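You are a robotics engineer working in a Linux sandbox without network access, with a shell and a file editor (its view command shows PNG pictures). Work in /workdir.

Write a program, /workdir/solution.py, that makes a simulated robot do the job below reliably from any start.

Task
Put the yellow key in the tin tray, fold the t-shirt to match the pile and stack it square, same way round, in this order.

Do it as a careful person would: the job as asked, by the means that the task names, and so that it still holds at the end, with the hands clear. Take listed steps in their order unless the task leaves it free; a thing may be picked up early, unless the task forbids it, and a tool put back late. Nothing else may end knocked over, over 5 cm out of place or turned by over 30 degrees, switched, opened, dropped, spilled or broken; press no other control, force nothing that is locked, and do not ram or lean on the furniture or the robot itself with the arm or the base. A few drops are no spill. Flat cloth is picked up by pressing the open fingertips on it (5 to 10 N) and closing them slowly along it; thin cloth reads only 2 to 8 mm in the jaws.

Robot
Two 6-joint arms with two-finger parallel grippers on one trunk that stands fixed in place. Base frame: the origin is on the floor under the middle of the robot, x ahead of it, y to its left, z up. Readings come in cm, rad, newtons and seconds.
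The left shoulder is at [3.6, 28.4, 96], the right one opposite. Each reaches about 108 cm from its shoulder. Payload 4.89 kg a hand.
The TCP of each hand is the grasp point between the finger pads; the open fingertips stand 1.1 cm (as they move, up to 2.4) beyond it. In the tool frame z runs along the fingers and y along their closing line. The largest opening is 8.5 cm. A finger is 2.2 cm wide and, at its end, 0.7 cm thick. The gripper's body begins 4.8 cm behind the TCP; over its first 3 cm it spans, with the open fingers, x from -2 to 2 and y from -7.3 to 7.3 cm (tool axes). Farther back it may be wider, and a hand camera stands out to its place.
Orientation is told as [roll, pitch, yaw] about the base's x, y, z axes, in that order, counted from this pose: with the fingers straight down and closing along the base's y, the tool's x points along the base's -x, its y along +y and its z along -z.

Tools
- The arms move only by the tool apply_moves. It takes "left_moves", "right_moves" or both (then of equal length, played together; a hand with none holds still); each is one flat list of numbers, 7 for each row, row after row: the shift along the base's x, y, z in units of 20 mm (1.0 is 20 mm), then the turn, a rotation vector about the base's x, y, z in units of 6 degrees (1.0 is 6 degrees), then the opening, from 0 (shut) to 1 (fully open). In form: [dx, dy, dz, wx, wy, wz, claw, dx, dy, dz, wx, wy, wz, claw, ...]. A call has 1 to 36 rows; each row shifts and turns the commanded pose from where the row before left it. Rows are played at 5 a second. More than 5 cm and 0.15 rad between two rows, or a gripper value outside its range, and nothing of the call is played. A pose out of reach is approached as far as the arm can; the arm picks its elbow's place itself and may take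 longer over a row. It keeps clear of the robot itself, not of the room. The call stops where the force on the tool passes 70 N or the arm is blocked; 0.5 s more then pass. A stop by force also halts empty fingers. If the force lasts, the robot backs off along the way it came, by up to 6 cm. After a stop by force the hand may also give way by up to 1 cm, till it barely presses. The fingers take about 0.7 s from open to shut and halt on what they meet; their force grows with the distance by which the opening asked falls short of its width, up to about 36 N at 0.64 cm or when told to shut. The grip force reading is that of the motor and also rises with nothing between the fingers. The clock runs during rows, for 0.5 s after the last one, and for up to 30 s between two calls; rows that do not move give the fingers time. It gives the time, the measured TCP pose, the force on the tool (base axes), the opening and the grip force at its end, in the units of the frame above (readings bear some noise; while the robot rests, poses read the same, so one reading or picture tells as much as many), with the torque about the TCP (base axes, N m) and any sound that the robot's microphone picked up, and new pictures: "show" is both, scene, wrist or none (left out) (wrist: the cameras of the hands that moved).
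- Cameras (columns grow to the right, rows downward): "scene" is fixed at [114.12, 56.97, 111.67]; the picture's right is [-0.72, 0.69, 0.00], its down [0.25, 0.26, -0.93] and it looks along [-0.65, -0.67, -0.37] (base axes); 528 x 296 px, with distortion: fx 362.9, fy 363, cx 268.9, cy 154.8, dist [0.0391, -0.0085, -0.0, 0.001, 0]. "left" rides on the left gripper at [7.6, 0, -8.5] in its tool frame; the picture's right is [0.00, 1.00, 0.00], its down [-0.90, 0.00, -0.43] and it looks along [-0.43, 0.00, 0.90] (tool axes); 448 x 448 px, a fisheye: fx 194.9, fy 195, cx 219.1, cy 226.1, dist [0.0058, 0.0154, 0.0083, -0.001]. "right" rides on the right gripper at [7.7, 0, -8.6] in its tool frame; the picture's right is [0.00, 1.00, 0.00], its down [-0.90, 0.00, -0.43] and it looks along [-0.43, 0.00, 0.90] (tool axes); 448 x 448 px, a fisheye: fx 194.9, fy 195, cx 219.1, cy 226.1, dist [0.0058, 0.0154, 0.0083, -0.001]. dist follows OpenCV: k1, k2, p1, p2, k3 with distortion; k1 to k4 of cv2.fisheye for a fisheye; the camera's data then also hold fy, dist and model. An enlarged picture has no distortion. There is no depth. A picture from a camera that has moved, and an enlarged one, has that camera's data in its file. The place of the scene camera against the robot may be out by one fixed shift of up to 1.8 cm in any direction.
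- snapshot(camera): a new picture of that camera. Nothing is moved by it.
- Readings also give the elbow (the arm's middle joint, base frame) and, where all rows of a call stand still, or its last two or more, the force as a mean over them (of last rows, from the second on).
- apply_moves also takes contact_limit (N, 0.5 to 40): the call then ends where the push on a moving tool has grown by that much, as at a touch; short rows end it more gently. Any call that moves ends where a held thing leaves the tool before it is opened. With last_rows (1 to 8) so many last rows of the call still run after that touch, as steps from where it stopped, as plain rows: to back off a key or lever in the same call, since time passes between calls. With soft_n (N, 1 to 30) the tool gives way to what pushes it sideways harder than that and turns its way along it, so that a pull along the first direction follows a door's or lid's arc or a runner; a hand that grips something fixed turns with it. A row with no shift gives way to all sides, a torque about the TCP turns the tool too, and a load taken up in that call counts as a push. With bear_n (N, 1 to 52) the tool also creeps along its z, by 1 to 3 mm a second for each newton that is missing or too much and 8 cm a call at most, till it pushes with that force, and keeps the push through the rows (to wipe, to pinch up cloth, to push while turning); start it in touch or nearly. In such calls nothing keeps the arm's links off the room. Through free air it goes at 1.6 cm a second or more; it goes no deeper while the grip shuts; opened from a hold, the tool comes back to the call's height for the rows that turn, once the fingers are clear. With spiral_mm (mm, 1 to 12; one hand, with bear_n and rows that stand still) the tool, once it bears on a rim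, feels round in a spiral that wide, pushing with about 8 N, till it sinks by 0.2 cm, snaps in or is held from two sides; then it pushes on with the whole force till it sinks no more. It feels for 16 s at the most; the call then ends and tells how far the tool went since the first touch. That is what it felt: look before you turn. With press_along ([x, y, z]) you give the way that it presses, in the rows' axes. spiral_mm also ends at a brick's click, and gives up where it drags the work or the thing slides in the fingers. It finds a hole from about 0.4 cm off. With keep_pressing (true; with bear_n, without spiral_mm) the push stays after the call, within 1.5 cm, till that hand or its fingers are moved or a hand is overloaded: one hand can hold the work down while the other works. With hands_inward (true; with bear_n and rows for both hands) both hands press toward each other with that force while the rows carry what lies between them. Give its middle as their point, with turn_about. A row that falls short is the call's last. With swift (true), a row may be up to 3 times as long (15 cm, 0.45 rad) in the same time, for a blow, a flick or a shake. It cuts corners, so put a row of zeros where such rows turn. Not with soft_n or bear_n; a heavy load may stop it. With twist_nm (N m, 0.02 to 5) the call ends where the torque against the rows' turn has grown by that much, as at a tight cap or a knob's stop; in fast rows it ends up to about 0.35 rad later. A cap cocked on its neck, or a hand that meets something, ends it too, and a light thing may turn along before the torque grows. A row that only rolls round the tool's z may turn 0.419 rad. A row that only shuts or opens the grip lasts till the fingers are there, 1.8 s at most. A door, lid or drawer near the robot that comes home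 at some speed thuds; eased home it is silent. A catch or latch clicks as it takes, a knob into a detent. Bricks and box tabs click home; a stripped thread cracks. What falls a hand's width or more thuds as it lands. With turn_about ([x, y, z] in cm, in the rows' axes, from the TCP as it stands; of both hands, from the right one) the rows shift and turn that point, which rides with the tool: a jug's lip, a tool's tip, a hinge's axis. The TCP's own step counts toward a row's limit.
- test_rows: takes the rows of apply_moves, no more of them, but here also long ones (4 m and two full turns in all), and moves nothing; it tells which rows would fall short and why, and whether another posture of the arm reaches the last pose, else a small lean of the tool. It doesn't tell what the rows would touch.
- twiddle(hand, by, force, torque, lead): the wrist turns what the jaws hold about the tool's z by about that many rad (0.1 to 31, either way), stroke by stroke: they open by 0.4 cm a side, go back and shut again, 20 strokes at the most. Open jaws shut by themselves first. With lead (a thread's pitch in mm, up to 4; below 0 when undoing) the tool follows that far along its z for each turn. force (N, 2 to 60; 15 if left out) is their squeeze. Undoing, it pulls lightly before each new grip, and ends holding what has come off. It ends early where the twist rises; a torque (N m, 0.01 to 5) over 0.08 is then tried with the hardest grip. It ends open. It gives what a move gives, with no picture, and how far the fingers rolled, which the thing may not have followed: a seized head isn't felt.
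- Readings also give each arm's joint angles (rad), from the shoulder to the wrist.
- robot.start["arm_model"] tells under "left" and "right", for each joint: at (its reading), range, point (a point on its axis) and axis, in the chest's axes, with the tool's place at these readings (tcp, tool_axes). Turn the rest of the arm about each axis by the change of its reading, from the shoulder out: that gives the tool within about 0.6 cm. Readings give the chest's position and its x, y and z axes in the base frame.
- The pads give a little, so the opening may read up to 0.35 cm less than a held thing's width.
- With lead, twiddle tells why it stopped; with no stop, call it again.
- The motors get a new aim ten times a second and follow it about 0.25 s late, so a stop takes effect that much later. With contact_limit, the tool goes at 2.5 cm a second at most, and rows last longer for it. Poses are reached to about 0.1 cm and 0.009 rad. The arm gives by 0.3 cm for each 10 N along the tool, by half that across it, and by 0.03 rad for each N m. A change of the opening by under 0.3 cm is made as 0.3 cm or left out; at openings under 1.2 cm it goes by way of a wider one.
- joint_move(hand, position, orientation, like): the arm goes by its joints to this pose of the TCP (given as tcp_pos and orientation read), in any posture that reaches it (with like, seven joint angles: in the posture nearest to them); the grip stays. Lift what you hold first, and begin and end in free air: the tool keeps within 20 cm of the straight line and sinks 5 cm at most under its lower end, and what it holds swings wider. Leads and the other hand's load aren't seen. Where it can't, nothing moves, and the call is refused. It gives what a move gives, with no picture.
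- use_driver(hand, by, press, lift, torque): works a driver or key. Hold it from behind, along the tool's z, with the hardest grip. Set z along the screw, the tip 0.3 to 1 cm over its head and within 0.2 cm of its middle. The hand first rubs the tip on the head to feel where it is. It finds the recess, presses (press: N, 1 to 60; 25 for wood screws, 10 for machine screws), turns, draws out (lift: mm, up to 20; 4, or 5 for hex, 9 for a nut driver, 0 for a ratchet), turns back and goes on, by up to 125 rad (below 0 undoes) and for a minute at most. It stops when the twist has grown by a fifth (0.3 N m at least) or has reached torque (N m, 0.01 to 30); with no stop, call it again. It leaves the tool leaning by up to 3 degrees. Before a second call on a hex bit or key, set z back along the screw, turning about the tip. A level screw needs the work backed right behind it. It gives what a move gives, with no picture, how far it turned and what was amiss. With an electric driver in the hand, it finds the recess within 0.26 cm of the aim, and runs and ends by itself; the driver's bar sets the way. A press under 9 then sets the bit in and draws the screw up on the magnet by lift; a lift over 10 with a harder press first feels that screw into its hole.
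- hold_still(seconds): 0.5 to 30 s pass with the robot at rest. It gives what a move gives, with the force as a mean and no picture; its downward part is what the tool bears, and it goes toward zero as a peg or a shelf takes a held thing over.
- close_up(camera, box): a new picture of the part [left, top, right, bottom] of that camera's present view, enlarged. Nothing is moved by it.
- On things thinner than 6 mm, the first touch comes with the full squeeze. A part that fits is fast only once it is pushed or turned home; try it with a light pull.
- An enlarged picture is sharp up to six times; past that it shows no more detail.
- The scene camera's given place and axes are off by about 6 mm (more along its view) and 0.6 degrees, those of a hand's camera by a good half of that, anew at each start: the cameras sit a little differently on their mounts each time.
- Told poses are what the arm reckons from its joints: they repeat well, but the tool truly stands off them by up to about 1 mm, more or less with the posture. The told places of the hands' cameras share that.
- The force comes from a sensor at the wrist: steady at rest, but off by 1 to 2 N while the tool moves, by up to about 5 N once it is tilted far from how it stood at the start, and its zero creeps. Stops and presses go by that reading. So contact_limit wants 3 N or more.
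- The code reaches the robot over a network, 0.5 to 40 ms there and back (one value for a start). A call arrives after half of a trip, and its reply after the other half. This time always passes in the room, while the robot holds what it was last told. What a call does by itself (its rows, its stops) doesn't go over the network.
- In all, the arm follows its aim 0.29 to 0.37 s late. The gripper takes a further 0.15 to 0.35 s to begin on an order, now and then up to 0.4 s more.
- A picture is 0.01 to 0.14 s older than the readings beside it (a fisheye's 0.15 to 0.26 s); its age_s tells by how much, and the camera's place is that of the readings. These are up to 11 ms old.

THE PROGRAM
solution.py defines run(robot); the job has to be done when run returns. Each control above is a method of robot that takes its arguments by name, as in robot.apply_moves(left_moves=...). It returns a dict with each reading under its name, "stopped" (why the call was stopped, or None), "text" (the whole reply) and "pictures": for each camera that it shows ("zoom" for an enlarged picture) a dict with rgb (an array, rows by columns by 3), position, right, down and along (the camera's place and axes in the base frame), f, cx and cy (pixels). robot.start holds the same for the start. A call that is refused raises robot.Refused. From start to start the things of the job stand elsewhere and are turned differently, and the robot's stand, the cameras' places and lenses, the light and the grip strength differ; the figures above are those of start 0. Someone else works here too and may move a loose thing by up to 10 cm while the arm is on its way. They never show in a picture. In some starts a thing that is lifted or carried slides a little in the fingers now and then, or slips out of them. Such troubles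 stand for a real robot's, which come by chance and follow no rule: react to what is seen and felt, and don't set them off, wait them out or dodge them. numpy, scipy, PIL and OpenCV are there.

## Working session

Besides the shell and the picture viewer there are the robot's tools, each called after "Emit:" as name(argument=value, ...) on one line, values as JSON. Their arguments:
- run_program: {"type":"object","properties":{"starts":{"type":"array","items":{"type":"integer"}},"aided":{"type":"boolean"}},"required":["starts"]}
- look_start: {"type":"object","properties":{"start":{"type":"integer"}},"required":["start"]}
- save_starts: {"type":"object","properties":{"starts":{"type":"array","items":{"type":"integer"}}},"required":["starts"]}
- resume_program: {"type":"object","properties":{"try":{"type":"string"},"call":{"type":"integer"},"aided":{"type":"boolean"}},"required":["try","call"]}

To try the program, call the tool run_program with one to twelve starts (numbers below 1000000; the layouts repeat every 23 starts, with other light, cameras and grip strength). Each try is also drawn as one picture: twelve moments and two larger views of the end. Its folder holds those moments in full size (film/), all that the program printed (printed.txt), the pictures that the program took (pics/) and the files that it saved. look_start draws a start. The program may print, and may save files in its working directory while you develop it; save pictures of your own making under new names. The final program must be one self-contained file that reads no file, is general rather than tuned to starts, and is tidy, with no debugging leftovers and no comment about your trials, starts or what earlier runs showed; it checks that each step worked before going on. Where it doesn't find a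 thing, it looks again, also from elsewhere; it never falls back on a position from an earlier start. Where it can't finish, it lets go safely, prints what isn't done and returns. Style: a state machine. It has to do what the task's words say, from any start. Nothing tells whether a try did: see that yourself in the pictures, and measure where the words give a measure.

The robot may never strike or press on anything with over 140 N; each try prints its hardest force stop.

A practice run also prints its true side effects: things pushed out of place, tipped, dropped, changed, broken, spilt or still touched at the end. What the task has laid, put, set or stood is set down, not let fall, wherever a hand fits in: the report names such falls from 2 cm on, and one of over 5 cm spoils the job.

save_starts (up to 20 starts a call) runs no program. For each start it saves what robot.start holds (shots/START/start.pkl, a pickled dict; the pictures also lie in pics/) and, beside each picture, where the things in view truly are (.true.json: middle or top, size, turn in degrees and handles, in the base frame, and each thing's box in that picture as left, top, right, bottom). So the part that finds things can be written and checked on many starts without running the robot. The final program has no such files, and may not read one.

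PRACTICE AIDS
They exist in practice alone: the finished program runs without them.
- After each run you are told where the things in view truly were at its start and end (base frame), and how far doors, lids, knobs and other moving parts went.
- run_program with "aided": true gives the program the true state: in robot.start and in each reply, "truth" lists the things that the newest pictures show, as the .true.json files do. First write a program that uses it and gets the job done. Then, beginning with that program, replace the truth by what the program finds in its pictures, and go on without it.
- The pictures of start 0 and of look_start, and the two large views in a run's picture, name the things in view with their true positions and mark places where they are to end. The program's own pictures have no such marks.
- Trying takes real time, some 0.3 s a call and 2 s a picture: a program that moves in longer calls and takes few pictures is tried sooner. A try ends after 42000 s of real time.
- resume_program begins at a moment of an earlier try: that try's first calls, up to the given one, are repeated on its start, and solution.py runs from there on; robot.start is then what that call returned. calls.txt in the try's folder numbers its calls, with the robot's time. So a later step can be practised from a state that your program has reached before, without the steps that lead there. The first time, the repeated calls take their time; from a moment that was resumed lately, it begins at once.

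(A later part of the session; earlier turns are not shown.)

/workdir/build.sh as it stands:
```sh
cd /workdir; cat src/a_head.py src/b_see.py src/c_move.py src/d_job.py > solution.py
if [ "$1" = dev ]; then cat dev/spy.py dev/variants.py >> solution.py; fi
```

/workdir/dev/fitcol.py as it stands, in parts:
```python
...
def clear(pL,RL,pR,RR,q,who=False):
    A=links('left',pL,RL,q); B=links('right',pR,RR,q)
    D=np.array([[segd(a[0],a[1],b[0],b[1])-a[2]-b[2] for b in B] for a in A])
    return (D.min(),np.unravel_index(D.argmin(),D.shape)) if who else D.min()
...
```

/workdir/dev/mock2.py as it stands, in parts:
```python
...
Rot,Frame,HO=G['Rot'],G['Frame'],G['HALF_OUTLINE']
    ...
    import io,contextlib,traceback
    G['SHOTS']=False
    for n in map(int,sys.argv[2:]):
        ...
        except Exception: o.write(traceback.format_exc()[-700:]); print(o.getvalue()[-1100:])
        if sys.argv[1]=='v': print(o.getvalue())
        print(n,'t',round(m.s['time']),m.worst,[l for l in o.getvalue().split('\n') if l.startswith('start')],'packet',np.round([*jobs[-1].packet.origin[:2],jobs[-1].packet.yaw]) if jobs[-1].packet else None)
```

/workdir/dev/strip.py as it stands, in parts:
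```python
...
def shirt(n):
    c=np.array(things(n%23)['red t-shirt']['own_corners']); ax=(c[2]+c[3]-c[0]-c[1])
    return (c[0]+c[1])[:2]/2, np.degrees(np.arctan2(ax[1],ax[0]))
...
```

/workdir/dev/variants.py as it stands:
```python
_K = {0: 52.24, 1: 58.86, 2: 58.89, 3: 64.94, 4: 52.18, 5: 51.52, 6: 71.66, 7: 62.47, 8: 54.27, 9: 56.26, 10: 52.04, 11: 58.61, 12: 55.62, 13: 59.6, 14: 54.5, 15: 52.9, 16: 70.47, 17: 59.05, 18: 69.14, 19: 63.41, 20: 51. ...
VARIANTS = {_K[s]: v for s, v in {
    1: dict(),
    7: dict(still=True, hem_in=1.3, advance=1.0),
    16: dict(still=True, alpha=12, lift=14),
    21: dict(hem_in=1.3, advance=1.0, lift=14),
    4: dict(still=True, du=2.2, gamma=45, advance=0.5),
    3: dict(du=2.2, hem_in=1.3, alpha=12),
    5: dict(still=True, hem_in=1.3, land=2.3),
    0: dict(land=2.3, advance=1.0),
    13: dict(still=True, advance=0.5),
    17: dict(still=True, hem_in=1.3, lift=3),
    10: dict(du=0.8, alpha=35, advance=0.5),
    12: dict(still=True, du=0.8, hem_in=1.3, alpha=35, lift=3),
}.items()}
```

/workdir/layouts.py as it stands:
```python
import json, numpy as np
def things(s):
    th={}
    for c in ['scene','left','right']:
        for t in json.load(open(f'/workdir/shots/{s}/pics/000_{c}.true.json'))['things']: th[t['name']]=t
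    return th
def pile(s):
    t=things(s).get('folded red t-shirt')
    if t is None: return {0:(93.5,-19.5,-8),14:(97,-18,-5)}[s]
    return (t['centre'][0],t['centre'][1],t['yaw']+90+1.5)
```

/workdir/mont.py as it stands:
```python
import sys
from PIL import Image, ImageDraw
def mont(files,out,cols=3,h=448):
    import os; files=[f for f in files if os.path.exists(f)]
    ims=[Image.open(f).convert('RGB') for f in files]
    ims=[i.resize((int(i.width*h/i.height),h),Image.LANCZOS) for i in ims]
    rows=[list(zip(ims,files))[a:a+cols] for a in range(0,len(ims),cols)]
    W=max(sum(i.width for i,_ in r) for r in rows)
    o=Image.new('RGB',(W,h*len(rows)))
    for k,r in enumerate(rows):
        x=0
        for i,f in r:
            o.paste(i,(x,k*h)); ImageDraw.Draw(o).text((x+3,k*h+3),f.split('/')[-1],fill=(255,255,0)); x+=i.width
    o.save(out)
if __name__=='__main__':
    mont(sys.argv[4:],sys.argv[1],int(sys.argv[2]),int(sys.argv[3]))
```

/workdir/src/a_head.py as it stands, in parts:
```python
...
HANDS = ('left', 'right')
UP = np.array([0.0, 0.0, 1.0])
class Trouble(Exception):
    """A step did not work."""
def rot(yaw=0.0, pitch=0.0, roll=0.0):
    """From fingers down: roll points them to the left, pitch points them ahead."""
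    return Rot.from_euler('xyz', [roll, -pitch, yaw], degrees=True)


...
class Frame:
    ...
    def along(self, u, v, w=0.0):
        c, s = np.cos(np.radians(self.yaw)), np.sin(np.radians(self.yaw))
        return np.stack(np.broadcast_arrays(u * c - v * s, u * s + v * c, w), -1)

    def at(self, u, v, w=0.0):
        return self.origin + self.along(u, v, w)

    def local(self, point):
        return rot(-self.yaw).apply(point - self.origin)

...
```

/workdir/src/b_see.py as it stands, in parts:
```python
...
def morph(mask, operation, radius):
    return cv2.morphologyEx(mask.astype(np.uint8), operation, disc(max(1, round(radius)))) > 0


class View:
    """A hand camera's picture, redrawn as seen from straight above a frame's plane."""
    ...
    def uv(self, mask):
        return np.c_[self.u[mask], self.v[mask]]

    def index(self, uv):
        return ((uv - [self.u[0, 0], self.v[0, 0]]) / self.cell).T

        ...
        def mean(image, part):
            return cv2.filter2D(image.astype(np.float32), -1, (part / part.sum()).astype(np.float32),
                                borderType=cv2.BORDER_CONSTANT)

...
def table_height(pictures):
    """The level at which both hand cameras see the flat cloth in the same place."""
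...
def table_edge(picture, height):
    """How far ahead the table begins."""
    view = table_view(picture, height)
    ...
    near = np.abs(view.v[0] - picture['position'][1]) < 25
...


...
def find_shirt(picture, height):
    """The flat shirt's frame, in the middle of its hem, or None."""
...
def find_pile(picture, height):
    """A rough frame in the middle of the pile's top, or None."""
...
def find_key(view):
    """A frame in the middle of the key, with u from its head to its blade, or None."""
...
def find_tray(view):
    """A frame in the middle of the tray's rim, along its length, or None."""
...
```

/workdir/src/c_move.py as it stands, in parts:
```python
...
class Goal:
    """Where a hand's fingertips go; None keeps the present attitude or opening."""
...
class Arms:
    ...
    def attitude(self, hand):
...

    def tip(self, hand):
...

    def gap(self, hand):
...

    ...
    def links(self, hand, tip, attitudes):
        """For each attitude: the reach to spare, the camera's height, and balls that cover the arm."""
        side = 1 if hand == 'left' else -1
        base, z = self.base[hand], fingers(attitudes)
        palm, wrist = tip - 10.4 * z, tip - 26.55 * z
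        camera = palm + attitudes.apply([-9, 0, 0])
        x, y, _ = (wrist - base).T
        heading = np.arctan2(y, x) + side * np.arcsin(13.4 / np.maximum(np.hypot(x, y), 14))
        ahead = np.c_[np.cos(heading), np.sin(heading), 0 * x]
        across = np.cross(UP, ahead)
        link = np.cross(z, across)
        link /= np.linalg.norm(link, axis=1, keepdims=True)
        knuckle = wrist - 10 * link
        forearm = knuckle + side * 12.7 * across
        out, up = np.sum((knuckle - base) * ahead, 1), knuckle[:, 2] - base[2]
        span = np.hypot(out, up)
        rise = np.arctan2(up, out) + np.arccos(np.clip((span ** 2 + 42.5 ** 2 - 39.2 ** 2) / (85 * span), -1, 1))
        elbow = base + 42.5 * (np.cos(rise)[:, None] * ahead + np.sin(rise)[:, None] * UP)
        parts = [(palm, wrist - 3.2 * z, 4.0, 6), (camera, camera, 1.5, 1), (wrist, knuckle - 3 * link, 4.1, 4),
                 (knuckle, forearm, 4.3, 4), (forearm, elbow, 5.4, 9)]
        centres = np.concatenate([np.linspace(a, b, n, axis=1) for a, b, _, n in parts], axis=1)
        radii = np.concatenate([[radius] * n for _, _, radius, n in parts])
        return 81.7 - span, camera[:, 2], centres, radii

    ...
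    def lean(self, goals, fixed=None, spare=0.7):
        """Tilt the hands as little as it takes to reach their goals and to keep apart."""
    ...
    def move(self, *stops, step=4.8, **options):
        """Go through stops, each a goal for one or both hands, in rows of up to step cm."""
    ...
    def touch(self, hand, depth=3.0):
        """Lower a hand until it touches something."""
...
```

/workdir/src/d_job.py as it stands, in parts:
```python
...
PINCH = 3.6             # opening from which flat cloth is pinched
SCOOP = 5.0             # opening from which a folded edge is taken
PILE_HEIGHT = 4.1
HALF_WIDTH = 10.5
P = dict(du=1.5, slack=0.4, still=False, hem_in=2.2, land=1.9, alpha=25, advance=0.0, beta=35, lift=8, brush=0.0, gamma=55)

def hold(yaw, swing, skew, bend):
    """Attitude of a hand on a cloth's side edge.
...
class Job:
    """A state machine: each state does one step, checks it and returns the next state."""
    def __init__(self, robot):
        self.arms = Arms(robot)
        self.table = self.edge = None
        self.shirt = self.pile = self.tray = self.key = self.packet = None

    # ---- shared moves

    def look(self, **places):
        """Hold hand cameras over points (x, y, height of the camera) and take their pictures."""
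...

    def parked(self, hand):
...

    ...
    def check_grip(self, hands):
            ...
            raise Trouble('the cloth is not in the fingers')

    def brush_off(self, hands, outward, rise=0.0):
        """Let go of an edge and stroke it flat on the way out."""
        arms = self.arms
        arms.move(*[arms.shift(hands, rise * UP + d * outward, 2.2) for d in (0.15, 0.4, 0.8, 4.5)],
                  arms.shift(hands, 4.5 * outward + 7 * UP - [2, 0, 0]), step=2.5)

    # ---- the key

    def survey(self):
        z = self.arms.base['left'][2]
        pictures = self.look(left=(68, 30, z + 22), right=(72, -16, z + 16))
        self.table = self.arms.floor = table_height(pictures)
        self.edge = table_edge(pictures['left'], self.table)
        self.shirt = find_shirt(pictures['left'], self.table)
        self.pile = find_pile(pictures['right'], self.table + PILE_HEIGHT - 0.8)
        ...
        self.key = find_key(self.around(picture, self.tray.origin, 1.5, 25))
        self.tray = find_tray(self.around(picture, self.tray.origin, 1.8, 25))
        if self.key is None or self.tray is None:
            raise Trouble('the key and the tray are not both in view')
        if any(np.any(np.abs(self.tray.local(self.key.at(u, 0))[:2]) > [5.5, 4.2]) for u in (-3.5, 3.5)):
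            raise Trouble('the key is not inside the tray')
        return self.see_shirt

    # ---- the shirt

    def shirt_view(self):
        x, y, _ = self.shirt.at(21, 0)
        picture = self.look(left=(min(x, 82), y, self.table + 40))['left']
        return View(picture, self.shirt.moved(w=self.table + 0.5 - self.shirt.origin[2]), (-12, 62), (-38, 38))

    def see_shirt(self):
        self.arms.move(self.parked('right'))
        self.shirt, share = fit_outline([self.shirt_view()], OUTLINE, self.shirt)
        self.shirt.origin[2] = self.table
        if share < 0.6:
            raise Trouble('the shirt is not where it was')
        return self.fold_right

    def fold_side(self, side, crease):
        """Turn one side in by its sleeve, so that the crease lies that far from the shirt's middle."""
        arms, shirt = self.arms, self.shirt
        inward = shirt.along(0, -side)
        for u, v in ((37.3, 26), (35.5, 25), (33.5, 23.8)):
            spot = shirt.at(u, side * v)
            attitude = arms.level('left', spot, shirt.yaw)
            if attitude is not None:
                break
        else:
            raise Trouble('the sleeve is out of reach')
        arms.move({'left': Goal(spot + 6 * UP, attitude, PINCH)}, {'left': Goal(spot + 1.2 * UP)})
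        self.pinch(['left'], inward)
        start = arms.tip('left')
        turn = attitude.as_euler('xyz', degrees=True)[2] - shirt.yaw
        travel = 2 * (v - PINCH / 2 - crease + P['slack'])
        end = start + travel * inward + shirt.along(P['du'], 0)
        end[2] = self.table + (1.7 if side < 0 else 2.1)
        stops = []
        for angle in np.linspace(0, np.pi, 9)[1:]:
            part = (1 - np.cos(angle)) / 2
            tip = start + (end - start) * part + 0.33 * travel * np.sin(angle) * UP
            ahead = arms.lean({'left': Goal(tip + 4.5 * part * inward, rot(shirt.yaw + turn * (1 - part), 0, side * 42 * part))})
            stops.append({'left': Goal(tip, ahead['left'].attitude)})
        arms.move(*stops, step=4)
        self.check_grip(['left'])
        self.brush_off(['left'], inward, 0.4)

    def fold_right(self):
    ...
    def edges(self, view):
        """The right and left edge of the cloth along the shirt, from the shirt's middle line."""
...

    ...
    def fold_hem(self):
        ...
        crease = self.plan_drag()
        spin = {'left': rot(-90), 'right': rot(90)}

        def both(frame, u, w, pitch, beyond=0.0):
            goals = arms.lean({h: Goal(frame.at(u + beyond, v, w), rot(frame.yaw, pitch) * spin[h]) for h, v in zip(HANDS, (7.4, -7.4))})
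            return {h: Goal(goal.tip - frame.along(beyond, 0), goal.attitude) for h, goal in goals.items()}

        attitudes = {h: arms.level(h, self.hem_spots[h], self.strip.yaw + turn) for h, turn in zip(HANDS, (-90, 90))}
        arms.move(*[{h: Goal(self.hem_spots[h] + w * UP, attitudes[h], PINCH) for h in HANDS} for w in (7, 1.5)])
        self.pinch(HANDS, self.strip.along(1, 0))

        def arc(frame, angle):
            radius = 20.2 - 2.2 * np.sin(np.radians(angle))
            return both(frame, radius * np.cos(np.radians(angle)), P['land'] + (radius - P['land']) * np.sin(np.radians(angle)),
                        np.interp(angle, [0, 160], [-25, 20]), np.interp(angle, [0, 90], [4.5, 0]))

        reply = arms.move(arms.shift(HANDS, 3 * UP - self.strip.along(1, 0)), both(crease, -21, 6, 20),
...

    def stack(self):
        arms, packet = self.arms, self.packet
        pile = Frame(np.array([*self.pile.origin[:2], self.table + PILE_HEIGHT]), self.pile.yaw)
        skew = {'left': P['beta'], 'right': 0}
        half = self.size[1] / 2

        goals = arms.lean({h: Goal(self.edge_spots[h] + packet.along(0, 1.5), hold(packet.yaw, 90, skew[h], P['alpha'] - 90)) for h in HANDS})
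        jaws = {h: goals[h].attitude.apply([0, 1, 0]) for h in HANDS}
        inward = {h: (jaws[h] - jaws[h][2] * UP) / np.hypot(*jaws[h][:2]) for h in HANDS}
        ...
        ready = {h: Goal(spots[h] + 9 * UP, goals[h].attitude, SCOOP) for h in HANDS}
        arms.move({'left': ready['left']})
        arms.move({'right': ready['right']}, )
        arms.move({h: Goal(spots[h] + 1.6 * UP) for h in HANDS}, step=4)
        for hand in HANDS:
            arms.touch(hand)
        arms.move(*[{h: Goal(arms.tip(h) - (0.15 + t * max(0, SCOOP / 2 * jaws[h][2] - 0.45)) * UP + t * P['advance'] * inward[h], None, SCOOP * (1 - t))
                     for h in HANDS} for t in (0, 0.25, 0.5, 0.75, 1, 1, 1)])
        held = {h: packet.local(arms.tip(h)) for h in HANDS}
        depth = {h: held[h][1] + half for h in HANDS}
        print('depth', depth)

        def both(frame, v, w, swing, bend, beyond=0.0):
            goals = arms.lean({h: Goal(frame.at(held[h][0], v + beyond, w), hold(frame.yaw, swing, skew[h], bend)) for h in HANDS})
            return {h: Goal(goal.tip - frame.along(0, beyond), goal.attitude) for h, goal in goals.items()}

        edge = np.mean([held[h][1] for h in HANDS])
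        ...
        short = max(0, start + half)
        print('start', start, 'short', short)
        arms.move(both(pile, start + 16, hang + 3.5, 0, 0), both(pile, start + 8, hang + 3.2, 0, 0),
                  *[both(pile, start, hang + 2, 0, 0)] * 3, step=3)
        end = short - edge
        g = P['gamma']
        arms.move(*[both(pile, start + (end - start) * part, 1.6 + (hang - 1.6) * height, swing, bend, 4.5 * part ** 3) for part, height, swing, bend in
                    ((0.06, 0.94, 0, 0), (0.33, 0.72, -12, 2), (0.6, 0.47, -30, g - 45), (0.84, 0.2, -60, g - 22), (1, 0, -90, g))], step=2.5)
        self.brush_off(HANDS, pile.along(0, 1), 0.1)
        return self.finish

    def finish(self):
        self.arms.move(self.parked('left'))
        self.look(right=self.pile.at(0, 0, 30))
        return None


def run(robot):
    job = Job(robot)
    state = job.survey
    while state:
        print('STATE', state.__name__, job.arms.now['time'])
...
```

View /workdir/view/a.png

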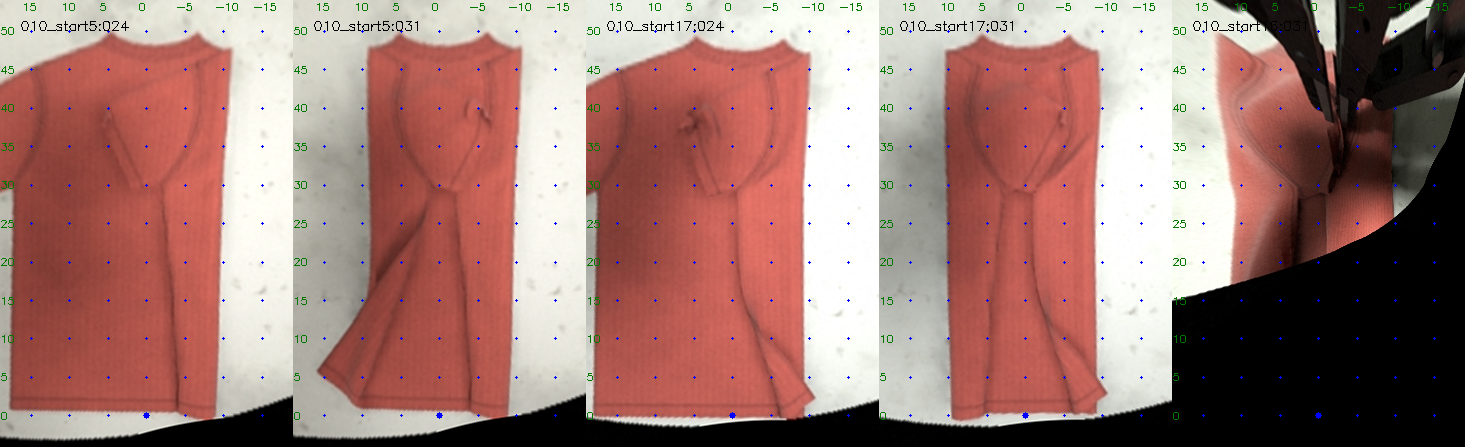

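```bash
cd /workdir; grep -n "def " dev/lib.py dev/lib2.py dev/e4.py dev/e5.py | cut -c1-170 | head -50; python3 mont.py view/b.png 5 300 runs/005_start{13,16,18,21,4,5}/pics/016_left.png runs/004_start{14,16,21}/pics/01[6-9]_left.png runs/010_start16/pics/03[2-4]_left.png
```

```text
dev/lib.py:6:def rot(yaw=0.0, pitch=0.0, roll=0.0):
dev/lib.py:10:    def __init__(self, robot):
dev/lib.py:17:    def take(self, rep):
dev/lib.py:21:    def pos(self, h): return np.array(self.state[h + '_tcp_pos'], float)
dev/lib.py:22:    def ori(self, h): return Rot.from_euler('xyz', self.state[h + '_orientation'])
dev/lib.py:23:    def gap(self, h): return self.state[h + '_finger_gap']
dev/lib.py:24:    def force(self, h): return np.array(self.state[h + '_wrist_force'], float)
dev/lib.py:25:    def rows(self, paths, step=4.0, turn=0.13):
dev/lib.py:47:    def play(self, rows, show='none', **kw):
dev/lib.py:57:    def log(self, hands, dt=0):
dev/lib.py:60:    def move(self, step=4.0, turn=0.13, left=None, right=None, **kw):
dev/lib.py:63:    def grip(self, hands, to, n=6, **kw):
dev/lib.py:66:    def truth(self, name):
dev/lib.py:72:def tilt_for(h, xy):
dev/lib.py:75:def lean(h, xy, yaw, tilt=None, roll=0):
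dev/lib.py:79:    def __init__(s, org, yaw):
dev/lib.py:82:    def P(s, u, v, z=0): return np.array([*(s.org + u * s.ax + v * s.ly), TABLE + z])
dev/lib.py:83:    def uv(s, p): d = np.array(p[:2]) - s.org; return np.array([d @ s.ax, d @ s.ly])
dev/lib.py:84:def true_frame(b):
dev/lib.py:88:def report(b, F, tag):
dev/lib.py:91:def pinch(b, hands, force=7, n=3, show='none', depth=3):
dev/lib.py:98:def arc(p0, p1, height, n=8):
dev/lib2.py:2:def project(pic, P):
dev/lib2.py:9:def red_grid(pic, F, us, vs, z):
dev/lib2.py:15:def margin(h, p, R):
dev/lib2.py:23:def reach(h, p, make, lo=0, hi=42, need=1.2):
dev/lib2.py:27:def tcp_for(tip, R, ext=2.35): return np.array(tip) - ext * R.apply([0, 0, -1])
dev/lib2.py:28:def tip_of(b, h): return b.pos(h) + 2.35 * b.ori(h).apply([0, 0, -1])
dev/lib2.py:29:def fast_pinch(b, hands, n=5, down=0.12, show='none', depth=3.5, rise=0.06):
dev/lib2.py:37:def radial(h, tip, R0, need=1.2, hi=45):
dev/lib2.py:43:def about_closing(h, tip, R0, need=1.2, hi=38):
dev/lib2.py:51:def way(h, tip, R0, c=0):
dev/e4.py:1:def probe(b, tag, **poses):
dev/e4.py:11:def run(robot):
dev/e5.py:2:def probe(b, tag, **poses):
dev/e5.py:12:def run(robot):
```

View /workdir/view/b.png

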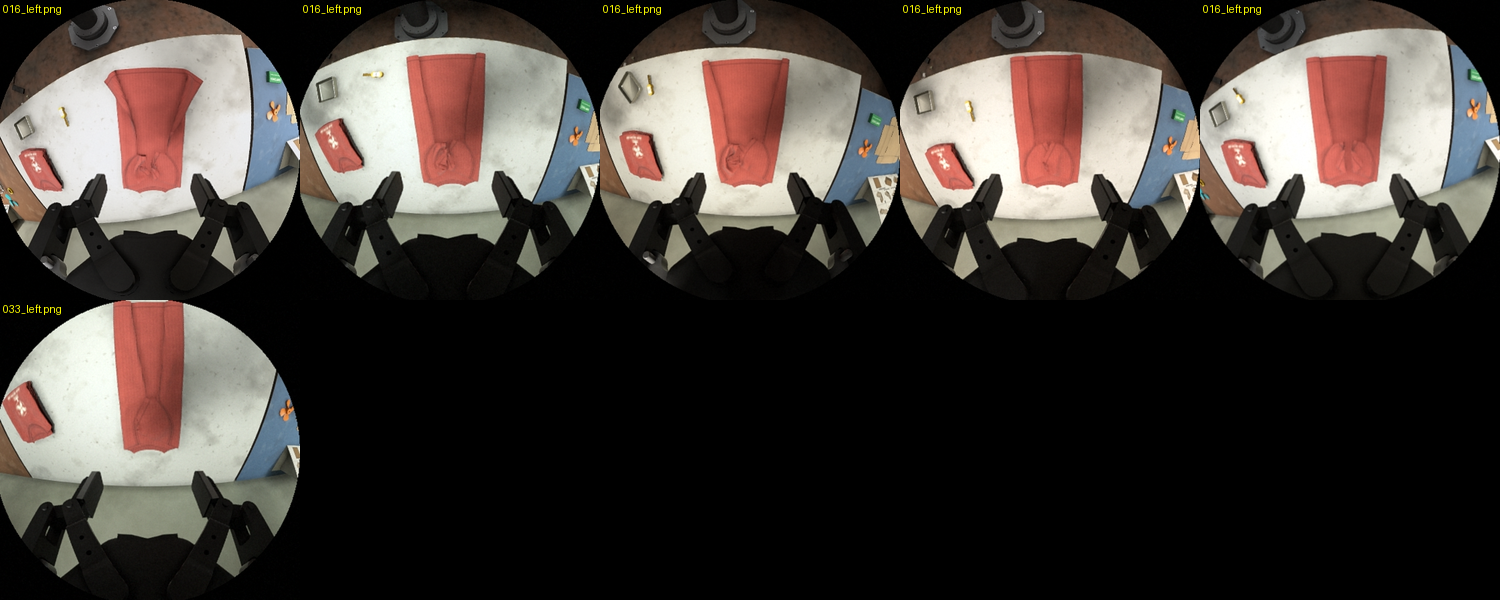

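```bash
cd /workdir; sed -n 12,52p dev/e5.py | cut -c1-260; sed -n 98,110p dev/lib.py; grep -n "^{" runs/005_start*/printed.txt | cut -c1-250
```

```text
def run(robot):
    b = Bot(robot)
    b.move(left=[([74, 30, 110], rot(0), 1)], right=[([86, -20, 104], rot(0), 1)], step=4.8, show='both')
    b.move(left=[([80, 30, 100], rot(0), 1)], right=[([70, -14, 92], rot(0), 1)], step=4.8, show='wrist')
    if robot.start['left_tcp_pos'][0] != 52.24: return
    b.move(left=[([55, 20, 100], rot(0), 1)], right=[([70, -14, 100], rot(0), 1)], step=4.8)
    for x0, y0, yaw in [(52, 20, 0), (52, 20, 20), (62, 24, -10), (62, 18, 20), (52, 30, 0)]:
        K = Frame([x0, y0], yaw)
        for sep in (16.3, 18):
            P = {'left': [], 'right': []}
            for z, al in ((12, 25), (0.3, 25), (12, 12), (27, 0)):
                for h, u in (('left', 2.5), ('right', 2.5 + sep)):
                    tip = K.P(u, -10, z); R = radial(h, tip, rot(yaw) * rot(0, 0, al)); P[h].append((tcp_for(tip, R), R))
            probe(b, f'pick {x0} {y0} {yaw} {sep}', **P)
    for px, py, ps in PILES:
        G = Frame([px, py], ps)
        for hi in (45, 65):
            for v0 in np.arange(-12, 5, 1.0):
                tip = G.P(-9.5, v0, 26); R = radial('left', tip, rot(ps), need=0.6, hi=hi)
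                if margin('left', tcp_for(tip, R), R) >= 0.6: break
            P = {'left': [], 'right': []}
            for dv, z, al in ((20, 28, 0), (0, 26, 0), (7, 19, 10), (13, 14, 20), (21, 5.7, 35), (25, 6, 35)):
                for h, u in (('left', -9.5), ('right', 7)):
                    tip = G.P(u, v0 + dv, z); R = radial(h, tip, rot(ps) * rot(0, 0, -al), need=0.6, hi=hi + 10); P[h].append((tcp_for(tip, R), R))
            probe(b, f'lay {px} {py} {ps} hi{hi} v0 {v0} Rz {np.round(R.apply([0,0,-1]),2)}', **P)
def arc(p0, p1, height, n=8):
    out = []
    for k in range(1, n + 1):
        a = np.pi * k / n
        s = (1 - np.cos(a)) / 2
        out.append((p0 + (p1 - p0) * s + [0, 0, height * np.sin(a)], s))
    return out
runs/005_start13/printed.txt:1:{'s': 13, 'pu': 35.0, 'pv': 24.4, 'du': 2.0, 'two': False, 'nose': -4, 'alpha': 55, 'edge': 60, 'pile': (91.8, -31.6, -9.5), 'y': 22} frame [67.9  31.35] -14.018242909450825
runs/005_start16/printed.txt:1:{'s': 16, 'pu': 35.0, 'pv': 24.4, 'du': 1.0, 'two': True, 'nose': 5, 'alpha': 25, 'edge': 45, 'pile': (80.2, -27.6, 12.5), 'y': 16} frame [50.15 20.55] 0.5929493820105215
runs/005_start18/printed.txt:1:{'s': 18, 'pu': 37.3, 'pv': 25.3, 'du': 0.0, 'two': True, 'nose': -4, 'alpha': 55, 'edge': 50, 'pile': (89.8, -30.8, -2.5), 'y': 15} frame [53.1 16.4] 3.6364752599483845
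runs/005_start21/printed.txt:1:{'s': 21, 'pu': 37.3, 'pv': 26.0, 'du': 1.5, 'two': False, 'nose': 4, 'alpha': 10, 'edge': 50, 'pile': (90.9, -22.4, 8.5), 'y': 20} frame [50.65 23.5 ] 0.22236284030565584
runs/005_start4/printed.txt:1:{'s': 4, 'pu': 33.0, 'pv': 22.6, 'du': 0.0, 'two': True, 'nose': 6, 'alpha': 0, 'edge': 45, 'pile': (86.0, -23.5, -18.5), 'y': 16} frame [52.6 23.3] -6.683864108034119
runs/005_start5/printed.txt:1:{'s': 5, 'pu': 33.0, 'pv': 23.3, 'du': 1.0, 'two': False, 'nose': 4, 'alpha': 25, 'edge': 55, 'pile': (89.9, -10.6, -14.5), 'y': 18} frame [62.5 43.8] -11.10655074376516
```

```bash
cd /workdir; python3 - <<'E'
import re
p='src/c_move.py'; s=open(p).read()
s=s.replace("return 81.7 - span, camera[:, 2], centres, radii","return np.minimum(81.7 - span, span - 16.5), camera[:, 2], centres, radii")
open(p,'w').write(s)
p='src/d_job.py'; s=open(p).read()
a=s.index("    # ---- the key"); b=s.index("    # ---- the shirt")
s=s[:a]+'''    def let_go(self):
        """Set down whatever the hands hold, and lift them clear."""
        arms = self.arms
        holding = [h for h in HANDS if arms.opening[h] < 2 and arms.gap(h) > arms.opening[h] + 0.1]
        if holding:
            ahead = max(0, self.edge + 5 - min(arms.tip(h)[0] for h in holding))
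            arms.move(arms.shift(holding, [ahead, 0, 0]))
            depth = min(arms.tip(h)[2] for h in holding) - self.table
            arms.move(arms.shift(holding, -depth * UP), step=0.5, contact_limit=4)
            arms.move(arms.shift(holding, 0 * UP, 3.4))
        low = [h for h in HANDS if arms.tip(h)[2] < arms.floor + 12]
        if low:
            arms.move(arms.shift(low, 12 * UP))

    def elsewhere(self, reach):
        """A shift of the camera's place that differs after each setback."""
        turn = 2.4 * self.setbacks
        return reach * np.array([-0.7 * np.cos(turn), np.sin(turn), 0]) * (self.setbacks > 0)

    # ---- the key

    def survey(self):
        z = self.arms.base['left'][2]
        shift = self.elsewhere(8)
        pictures = self.look(left=shift + (68, 32, z + 22), right=shift + (66, -16, z + 16))
        self.table = self.arms.floor = table_height(pictures)
        self.edge = table_edge(pictures['left'], self.table)
        self.shirt = find_shirt(pictures['left'], self.table) or self.shirt
        self.pile = find_pile(pictures['right'], self.table + PILE_HEIGHT - 0.8) or self.pile
        self.key = find_key(self.around(pictures['right'], (68, -8), 1.2, 30)) or self.key
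        self.tray = find_tray(self.around(pictures['right'], (68, -16), 1.8, 30)) or self.tray
        for name in ('shirt', 'pile', 'key', 'tray'):
            if getattr(self, name) is None:
                raise Trouble(f'the {name} is not in view')
        return self.take_key

    def around(self, picture, point, height, reach):
        frame = Frame(np.array([point[0], point[1], self.table + height]))
        return View(picture, frame, (-reach, reach), (-reach, reach))

    def take_key(self):
        arms = self.arms
        for _ in range(4):
            yaw = (self.key.yaw + 90) % 180 - 90
            above = self.key.at(KEY_HEAD, 0, 6)
            picture = arms.move({'right': Goal(above, rot(yaw), 4.4)}, show='wrist')['pictures']['right']
            key = find_key(self.around(picture, above, 1.2, 17))
            if key is None:
                raise Trouble('the key is not where it was')
            self.key = key
            if np.linalg.norm(key.at(KEY_HEAD, 0, 6) - above) < 2:
                break
        head = self.key.at(KEY_HEAD, 0)
        yaw += (self.key.yaw - yaw + 90) % 180 - 90
        arms.move({'right': Goal(head + 3 * UP, rot(yaw))}, {'right': Goal(head + 1.4 * UP)}, step=3)
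        arms.touch('right', 5)
        ground = arms.tip('right')[2] + 0.25
        arms.move(arms.shift(['right'], 0.6 * UP), arms.shift(['right'], 0.6 * UP, 1.3))
        arms.move(arms.shift(['right'], 4.3 * UP))
        if not 1.5 < arms.gap('right') < 2.6:
            raise Trouble('the key is not in the fingers')
        self.touched = self.table = arms.floor = min(ground, self.touched)
        self.key_turn = self.key.yaw - yaw
        return self.put_key

    def carry_key(self, *goals, **options):
        reply = self.arms.move(*[{'right': goal} for goal in goals], **options)
        if self.arms.gap('right') < 1.5:
            self.key.origin[:2] = self.arms.tip('right')[:2]
            raise Trouble('the key has slipped out of the fingers')
        return reply

    def put_key(self):
        arms = self.arms
        for _ in range(4):
            yaw = np.degrees(arms.attitude('right').as_euler('xyz')[2])
            yaw = min((self.tray.yaw + k for k in (-180, 0, 180) if abs(self.tray.yaw + k) < 115), key=lambda a: abs(a - yaw))
            above = Frame(np.array([*self.tray.origin[:2], self.table]), yaw).at(4, 0, 4.8)
            picture = self.carry_key(Goal(above, rot(yaw)), show='wrist')['pictures']['right']
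            tray = find_tray(self.around(picture, self.tray.origin, 1.8, 19))
            if tray is None:
                raise Trouble('the tray is not where it was')
            old, self.tray = self.tray, tray
            if np.linalg.norm((tray.origin - old.origin)[:2]) < 2:
                break
        yaw += (self.tray.yaw - yaw + 90) % 180 - 90
        spot = Frame(self.tray.origin, yaw + self.key_turn).at(KEY_HEAD, 0)
        self.carry_key(Goal(spot + 3 * UP, rot(yaw)), Goal(spot + 0.6 * UP), step=3)
        arms.touch('right')
        arms.move(arms.shift(['right'], 0 * UP, 3.4), arms.shift(['right'], 6 * UP))
        return self.check_key

    def check_key(self):
        """Look for the key and the tray at a slant, at which the tin does not glare."""
        middle = (self.tray.origin + self.key.origin) / 2 if self.setbacks else self.tray.origin
        picture = self.look(right=middle + self.elsewhere(8) + (-13, 0, 25))['right']
        view = self.around(picture, middle, 1.3, 25)
        key, tray = find_key(view), find_tray(self.around(picture, middle, 1.8, 25))
        self.key, self.tray = key or self.key, tray or self.tray
        if key is None or tray is None:
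            raise Trouble('the key and the tray are not both in view')
        yellow = view.uv(morph(view.yellow > 0.5, cv2.MORPH_OPEN, 1))
        yellow = view.frame.at(*yellow.T)
        yellow = yellow[np.linalg.norm(yellow - key.at(KEY_HEAD, 0), axis=1) < 6.5]
        inside = np.all(np.abs(tray.local(np.vstack([yellow, key.at(KEY_HEAD, 0)]))[:, :2]) < [5.5, 4.3], axis=1)
        return self.see_shirt if inside[-1] and inside.mean() > 0.97 else self.take_key

'''+s[b:]
s=s.replace("PILE_HEIGHT = 4.1\n","PILE_HEIGHT = 4.1\nKEY_HEAD = -1.9         # from the middle of the key to the middle of its head\n")
s=s.replace("P = dict(du=1.5, slack=0.4, still=False,","P = dict(du=0.8, late=1, arc=0.33, slack=-0.7, still=True,")
s=s.replace("        self.table = self.edge = None\n","        self.table = self.edge = None\n        self.touched = np.inf\n        self.setbacks = 0\n")
s=s.replace("self.shirt.at(21, 0)","self.shirt.at(17, 0)")
s=s.replace("self.arms.move(self.parked('right'))\n        self.shirt, share","self.look(right=self.shirt.at(4, -26, 28))\n        self.shirt, share")
s=s.replace("end = start + travel * inward + shirt.along(P['du'], 0)","end = start + travel * inward")
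s=s.replace("tip = start + (end - start) * part + 0.33 * travel * np.sin(angle) * UP","tip = start + (end - start) * part + shirt.along(P['du'] * part ** P['late'], 0, P['arc'] * travel * np.sin(angle))")
s=s.replace("        self.check_grip(['left'])\n        self.brush_off","        self.check_grip(['left'])\n        arms.picture('right')\n        self.brush_off")
s=s.replace("        arms.move(*[{h: Goal(self.hem_spots[h]","        arms.move({'right': Goal(self.hem_spots['right'] + self.strip.along(0, -8, 9), attitudes['right'], PINCH)})\n        arms.move(*[{h: Goal(self.hem_spots[h]")
a=s.index("def run(robot):")
s=s[:a]+'''def run(robot):
    job = Job(robot)
    after_trouble = {job.survey: job.survey, job.take_key: job.check_key, job.put_key: job.check_key,
                     job.check_key: job.check_key}
    state = job.survey
    for _ in range(40):
        print('STATE', state.__name__, job.arms.now['time'])
        try:
            state = state()
        except (Trouble, robot.Refused) as trouble:
            print('TROUBLE', trouble)
            job.setbacks += 1
            job.let_go()
            state = after_trouble.get(state) if job.setbacks < 8 else None
        if state is None:
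            return
'''
open(p,'w').write(s)
E
cat > dev/spy.py <<'E'


import time as _time, traceback as _tb, builtins as _b
_LOG = None
def print(*a):
    _b.print(*a, file=_LOG, flush=True)
class Spy:
    """Development only: logs every call and takes scene pictures while cloth is held."""
    def __init__(s, robot):
        s.r = robot; s.start = robot.start; s.Refused = robot.Refused; s.n = 0
    def __getattr__(s, k): return getattr(s.r, k)
    def apply_moves(s, **kw):
        t = _time.time(); hands = [h for h in HANDS if h + '_moves' in kw]
        held = any(kw[h + '_moves'][-1] == 0 for h in hands)
        if held and SHOTS: kw['show'] = 'both'
        rep = s.r.apply_moves(**kw); s.n += 1
        print(f"  #{s.n} t={rep['time']:.1f} real={_time.time()-t:.0f} " + ' | '.join(f"{h[0]} {np.round(rep[h+'_tcp_pos'],1).tolist()} o={np.round(np.degrees(rep[h+'_orientation'])).astype(int).tolist()} f={rep[h+'_wrist_force']} gap={rep[h+'_finger_gap']} gf={rep[h+'_finger_force']}" for h in hands), ('STOP ' + str(rep['stopped'])[:90]) if rep['stopped'] else '', 'SHORT ' + rep['text'][:300] if 'short' in rep['text'] else '')
        return rep
    def snapshot(s, **kw):
        s.n += 1
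        return s.r.snapshot(**kw)
SHOTS = True
TOFILE = True
_run = run
def run(robot):
    global _LOG
    if TOFILE: _LOG = open('log.txt', 'w')
    P.update(VARIANTS.get(round(robot.start['left_tcp_pos'][0], 2), {}))
    print(P)
    try: _run(Spy(robot))
    except Exception:
        print(_tb.format_exc()); _b.print('CRASH')
E
sed -i "s/G\['SHOTS'\]=False/G['SHOTS']=G['TOFILE']=False/; s/        if sys.argv\[1\]=='v': print(o.getvalue())/        if sys.argv[1]=='v': print(o.getvalue())\n        elif 'TROUBLE' in o.getvalue() or 'CRASH' in o.getvalue(): print(o.getvalue()[-700:])/" dev/mock2.py
sh build.sh dev; time python3 dev/mock2.py q 0 1 3 4 5 7 10 12 13 16 17 21
```

```text
0 t 94 {'reachl': (0.1, 25), 'cam': (2.3, 23), 'j6': (85.3, 13), 'x': (35.5, 56), 'reachr': (0.7, 62), 'apart': (1.0, 84)} ['start -11.999999999999963 short 0'] packet [71. 21.  4.]
1 t 94 {'reachl': (0.4, 25), 'cam': (4.1, 24), 'j6': (75.2, 8), 'x': (30.8, 55), 'reachr': (0.7, 84), 'apart': (-0.5, 20)} ['start -11.999999999999963 short 0'] packet [66. 21.  0.]
3 t 91 {'reachl': (0.9, 26), 'cam': (5.9, 57), 'j6': (38.4, 53), 'x': (30.9, 53), 'reachr': (0.6, 72), 'apart': (1.1, 72)} ['start -11.999999999999963 short 0'] packet [67. 40.  0.]
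4 t 94 {'reachl': (0.4, 20), 'cam': (9.0, 23), 'j6': (76.0, 47), 'x': (30.4, 55), 'reachr': (0.7, 62), 'apart': (0.8, 74)} ['start -11.999999999999963 short 0'] packet [66. 20.  1.]
5 t 96 {'reachl': (0.4, 39), 'cam': (5.8, 63), 'j6': (52.7, 54), 'x': (36.2, 56), 'reachr': (0.2, 54), 'apart': (0.6, 73)} ['start -11.999999999999963 short 0'] packet [72. 38.  2.]
7 t 94 {'reachl': (0.3, 20), 'cam': (7.2, 38), 'j6': (72.2, 56), 'x': (30.9, 56), 'reachr': (0.8, 62), 'apart': (-0.2, 20)} ['start -11.999999999999963 short 0'] packet [67. 28.  1.]
10 t 95 {'reachl': (0.4, 20), 'cam': (7.1, 24), 'j6': (80.5, 56), 'x': (36.0, 56), 'reachr': (1.1, 88), 'apart': (0.3, 20)} ['start -11.999999999999963 short 0'] packet [71. 25.  1.]
12 t 96 {'reachl': (0.6, 21), 'cam': (7.6, 60), 'j6': (56.0, 56), 'x': (30.8, 56), 'reachr': (0.8, 89), 'apart': (1.7, 85)} ['start -11.999999999999963 short 0'] packet [67. 35.  0.]
13 t 97 {'reachl': (0.6, 39), 'cam': (3.7, 37), 'j6': (62.3, 49), 'x': (40.6, 57), 'reachr': (0.7, 90), 'apart': (-5.3, 21)} ['start -5.999999999999963 short 4.5'] packet [76. 24.  3.]
16 t 95 {'reachl': (0.3, 20), 'cam': (8.7, 37), 'j6': (86.1, 61), 'x': (30.3, 55), 'reachr': (0.9, 76), 'apart': (0.9, 74)} ['start -11.999999999999963 short 0'] packet [66. 21.  1.]
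17 t 95 {'reachl': (0.5, 25), 'cam': (5.9, 23), 'j6': (81.2, 53), 'x': (30.9, 55), 'reachr': (0.7, 79), 'apart': (-1.7, 20)} ['start -3.9999999999999627 short 6.5'] packet [66. 19.  1.]
21 t 95 {'reachl': (0.5, 79), 'cam': (9.3, 38), 'j6': (80.5, 55), 'x': (30.8, 55), 'reachr': (0.7, 85), 'apart': (0.7, 85)} ['start -10.999999999999963 short 0'] packet [67. 24.  1.]
real	0m57.602s
user	1m16.278s
sys	0m1.089s
```

```bash
cd /workdir; python3 - <<'E'
p='src/d_job.py'; s=open(p).read()
s=s.replace("self.look(right=self.shirt.at(4, -26, 28))","self.look(right=(52, min(self.shirt.origin[1] - 34, -4), self.table + 28))")
a=s.index("    def stack(self):"); b=s.index("        held = {h: packet.local")
s=s[:a]+'''    def scoop(self, edges, yaw, skew):
        """Take a folded right edge at these points: one finger slides under it, the other presses on it."""
        arms, hands = self.arms, list(edges)
        goals = arms.lean({h: Goal(edges[h] + rot(yaw).apply([0, 1.5, 0]), hold(yaw, 90, skew[h], P['alpha'] - 90)) for h in hands})
        jaws = {h: goals[h].attitude.apply([0, 1, 0]) for h in hands}
        inward = {h: (jaws[h] - jaws[h][2] * UP) / np.hypot(*jaws[h][:2]) for h in hands}
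        spots = {h: edges[h] - 0.9 * inward[h] + SCOOP / 2 * jaws[h] for h in hands}
        for hand in hands:
            arms.move({hand: Goal(spots[hand] + 9 * UP, goals[hand].attitude, SCOOP)})
        arms.move({h: Goal(spots[h] + 1.6 * UP) for h in hands}, step=4)
        for hand in hands:
            arms.touch(hand)
        arms.move(*[{h: Goal(arms.tip(h) - (0.15 + t * max(0, SCOOP / 2 * jaws[h][2] - 0.45)) * UP + t * P['advance'] * inward[h], None, SCOOP * (1 - t))
                     for h in hands} for t in (0, 0.25, 0.5, 0.75, 1, 1, 1)])

    def stack(self):
        arms, packet = self.arms, self.packet
        pile = Frame(np.array([*self.pile.origin[:2], self.table + PILE_HEIGHT]), self.pile.yaw)
        skew = {'left': P['beta'], 'right': 0}
        half = self.size[1] / 2
        self.scoop(self.edge_spots, packet.yaw, skew)
'''+s[b:]
s=s.replace('''        self.brush_off(HANDS, pile.along(0, 1), 0.1)
        return self.finish
''','''        self.brush_off(HANDS, pile.along(0, 1), 0.1)
        self.short = short
        return self.square if short > 1.2 else self.finish

    def square(self):
        arms = self.arms
        self.finish()
        pile = Frame(np.array([*self.pile.origin[:2], self.table + PILE_HEIGHT]), self.pile.yaw)
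        self.scoop({'right': pile.at(0, self.short - self.size[1] / 2)}, pile.yaw, {'right': 0})
        arms.move(arms.shift(['right'], pile.along(0, -1.5, 0.8)), arms.shift(['right'], pile.along(0, -self.short - 0.5, 0.8)), step=1.5)
        self.brush_off(['right'], pile.along(0, -1))
        return self.finish
''')
s=s.replace("        self.look(right=self.pile.at(0, 0, 30))\n        return None","        self.look(right=self.pile.at(-2, 0, 30))\n        return None")
open(p,'w').write(s)
s=open('dev/variants.py').read()
s=s[:s.index('VARIANTS')]+'''VARIANTS = {_K[s]: v for s, v in {
    1: dict(du=0.3),
    7: dict(du=0.9, hem_in=1.3, advance=1.0),
    16: dict(du=0.9, late=3, alpha=12, lift=14),
    21: dict(du=1.5, late=3, hem_in=1.3, advance=1.0, lift=14),
    4: dict(du=0.3, arc=0.42, gamma=45, advance=0.5),
    3: dict(du=0.9, arc=0.42, hem_in=1.3, alpha=12),
    5: dict(du=1.5, late=4, hem_in=1.3, land=2.3),
    0: dict(du=0.9, arc=0.25, land=2.3, advance=1.0),
    13: dict(du=0.3, arc=0.25, advance=0.5),
    17: dict(du=0.9, late=3, hem_in=1.3, lift=3),
    10: dict(du=0.6, still=False, slack=0.6, alpha=35, advance=0.5),
    12: dict(du=0.0, hem_in=1.3, alpha=35, lift=3),
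}.items()}
'''
open('dev/variants.py','w').write(s)
E
sh build.sh dev; time python3 dev/mock2.py q 0 1 3 4 5 7 10 12 13 16 17 21
```

```text
0 t 93 {'reachl': (0.2, 25), 'cam': (2.3, 23), 'j6': (85.3, 13), 'x': (35.5, 54), 'reachr': (0.7, 61), 'apart': (1.0, 83)} ['start -11.999999999999963 short 0'] packet [71. 21.  4.]
1 t 93 {'reachl': (0.3, 25), 'cam': (4.1, 23), 'j6': (75.2, 8), 'x': (30.8, 54), 'reachr': (0.7, 83), 'apart': (1.0, 83)} ['start -11.999999999999963 short 0'] packet [66. 21.  0.]
3 t 92 {'reachl': (1.1, 53), 'cam': (5.9, 57), 'j6': (38.4, 53), 'x': (30.9, 53), 'reachr': (0.6, 72), 'apart': (1.1, 72)} ['start -11.999999999999963 short 0'] packet [67. 40.  0.]
4 t 95 {'reachl': (0.4, 20), 'cam': (9.0, 23), 'j6': (76.0, 48), 'x': (30.4, 56), 'reachr': (0.7, 63), 'apart': (0.8, 75)} ['start -11.999999999999963 short 0'] packet [66. 20.  1.]
5 t 96 {'reachl': (0.6, 33), 'cam': (5.8, 63), 'j6': (52.7, 54), 'x': (36.2, 56), 'reachr': (0.2, 54), 'apart': (0.6, 73)} ['start -11.999999999999963 short 0'] packet [72. 38.  2.]
7 t 95 {'reachl': (0.3, 20), 'cam': (7.5, 23), 'j6': (72.2, 56), 'x': (30.9, 56), 'reachr': (0.8, 63), 'apart': (1.1, 85)} ['start -11.999999999999963 short 0'] packet [67. 28.  1.]
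10 t 96 {'reachl': (0.4, 20), 'cam': (7.1, 24), 'j6': (80.5, 57), 'x': (36.0, 57), 'reachr': (1.1, 89), 'apart': (1.1, 89)} ['start -11.999999999999963 short 0'] packet [71. 25.  1.]
12 t 96 {'reachl': (0.6, 20), 'cam': (7.6, 61), 'j6': (56.0, 56), 'x': (30.8, 56), 'reachr': (0.8, 89), 'apart': (1.7, 86)} ['start -11.999999999999963 short 0'] packet [67. 35.  0.]
0.0 | r [99.8, -15.4, 89.0] o=[0, -27, -21] f=[0.0, 0.0, 0.0] gap=2.2 gf=0.0  
STATE square 91.59999999999998
  #47 t=95.1 real=0 l [52.0, 48.0, 104.5] o=[0, 0, 0] f=[0.0, 0.0, 0.0] gap=2.2 gf=0.0  
  #48 t=96.8 real=0 r [98.6, -31.5, 100.5] o=[0, -14, 0] f=[0.0, 0.0, 0.0] gap=8.5 gf=0.0  
  #49 t=98.3 real=0 r [90.7, -37.9, 90.6] o=[35, 0, -9] f=[0.0, 0.0, 0.0] gap=5.0 gf=0.0  
  #50 t=99.2 real=0 r [90.7, -37.9, 83.2] o=[35, 0, -9] f=[0.0, 0.0, 0.0] gap=5.0 gf=0.0  
  #51 t=100.9 real=0 r [90.7, -37.9, 80.2] o=[35, 0, -9] f=[0.0, 0.0, 0.0] gap=5.0 gf=0.0  
TROUBLE the fingers found nothing to touch
  #52 t=102.0 real=0 r [90.7, -37.9, 92.2] o=[35, 0, -9] f=[0.0, 0.0, 0.0] gap=5.0 gf=0.0  

13 t 102 {'reachl': (0.6, 37), 'cam': (3.7, 37), 'j6': (62.0, 57), 'x': (40.6, 57), 'reachr': (0.7, 63), 'apart': (1.5, 86)} ['start -5.999999999999963 short 4.5'] packet [76. 24.  3.]
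16 t 95 {'reachl': (0.3, 19), 'cam': (9.0, 23), 'j6': (86.1, 61), 'x': (30.3, 54), 'reachr': (0.9, 75), 'apart': (0.9, 73)} ['start -11.999999999999963 short 0'] packet [66. 21.  1.]
0, 0.0] gap=2.2 gf=0.0 | r [97.8, -7.6, 88.8] o=[-7, -32, -7] f=[0.0, 0.0, 0.0] gap=2.2 gf=0.0  
STATE square 89.6
  #47 t=92.9 real=0 l [52.0, 48.0, 104.5] o=[0, 0, 0] f=[0.0, 0.0, 0.0] gap=2.2 gf=0.0  
  #48 t=94.6 real=0 r [100.6, -27.9, 100.4] o=[0, -22, 0] f=[0.0, 0.0, 0.0] gap=8.5 gf=0.0  
  #49 t=95.9 real=0 r [94.2, -30.6, 90.1] o=[12, 0, 4] f=[0.0, 0.0, 0.0] gap=5.0 gf=0.0  
  #50 t=96.8 real=0 r [94.2, -30.6, 82.7] o=[12, 0, 4] f=[0.0, 0.0, 0.0] gap=5.0 gf=0.0  
  #51 t=98.5 real=0 r [94.2, -30.6, 79.7] o=[12, 0, 4] f=[0.0, 0.0, 0.0] gap=5.0 gf=0.0  
TROUBLE the fingers found nothing to touch
  #52 t=99.6 real=0 r [94.2, -30.6, 91.7] o=[12, 0, 4] f=[0.0, 0.0, 0.0] gap=5.0 gf=0.0  

17 t 100 {'reachl': (0.6, 25), 'cam': (5.9, 23), 'j6': (81.1, 55), 'x': (30.9, 55), 'reachr': (0.7, 79), 'apart': (0.6, 74)} ['start -3.9999999999999627 short 6.5'] packet [66. 19.  1.]
21 t 95 {'reachl': (0.5, 79), 'cam': (8.7, 37), 'j6': (80.5, 55), 'x': (30.8, 55), 'reachr': (0.7, 79), 'apart': (0.7, 85)} ['start -10.999999999999963 short 0'] packet [67. 24.  1.]
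real	1m0.277s
user	1m19.390s
sys	0m1.151s
```

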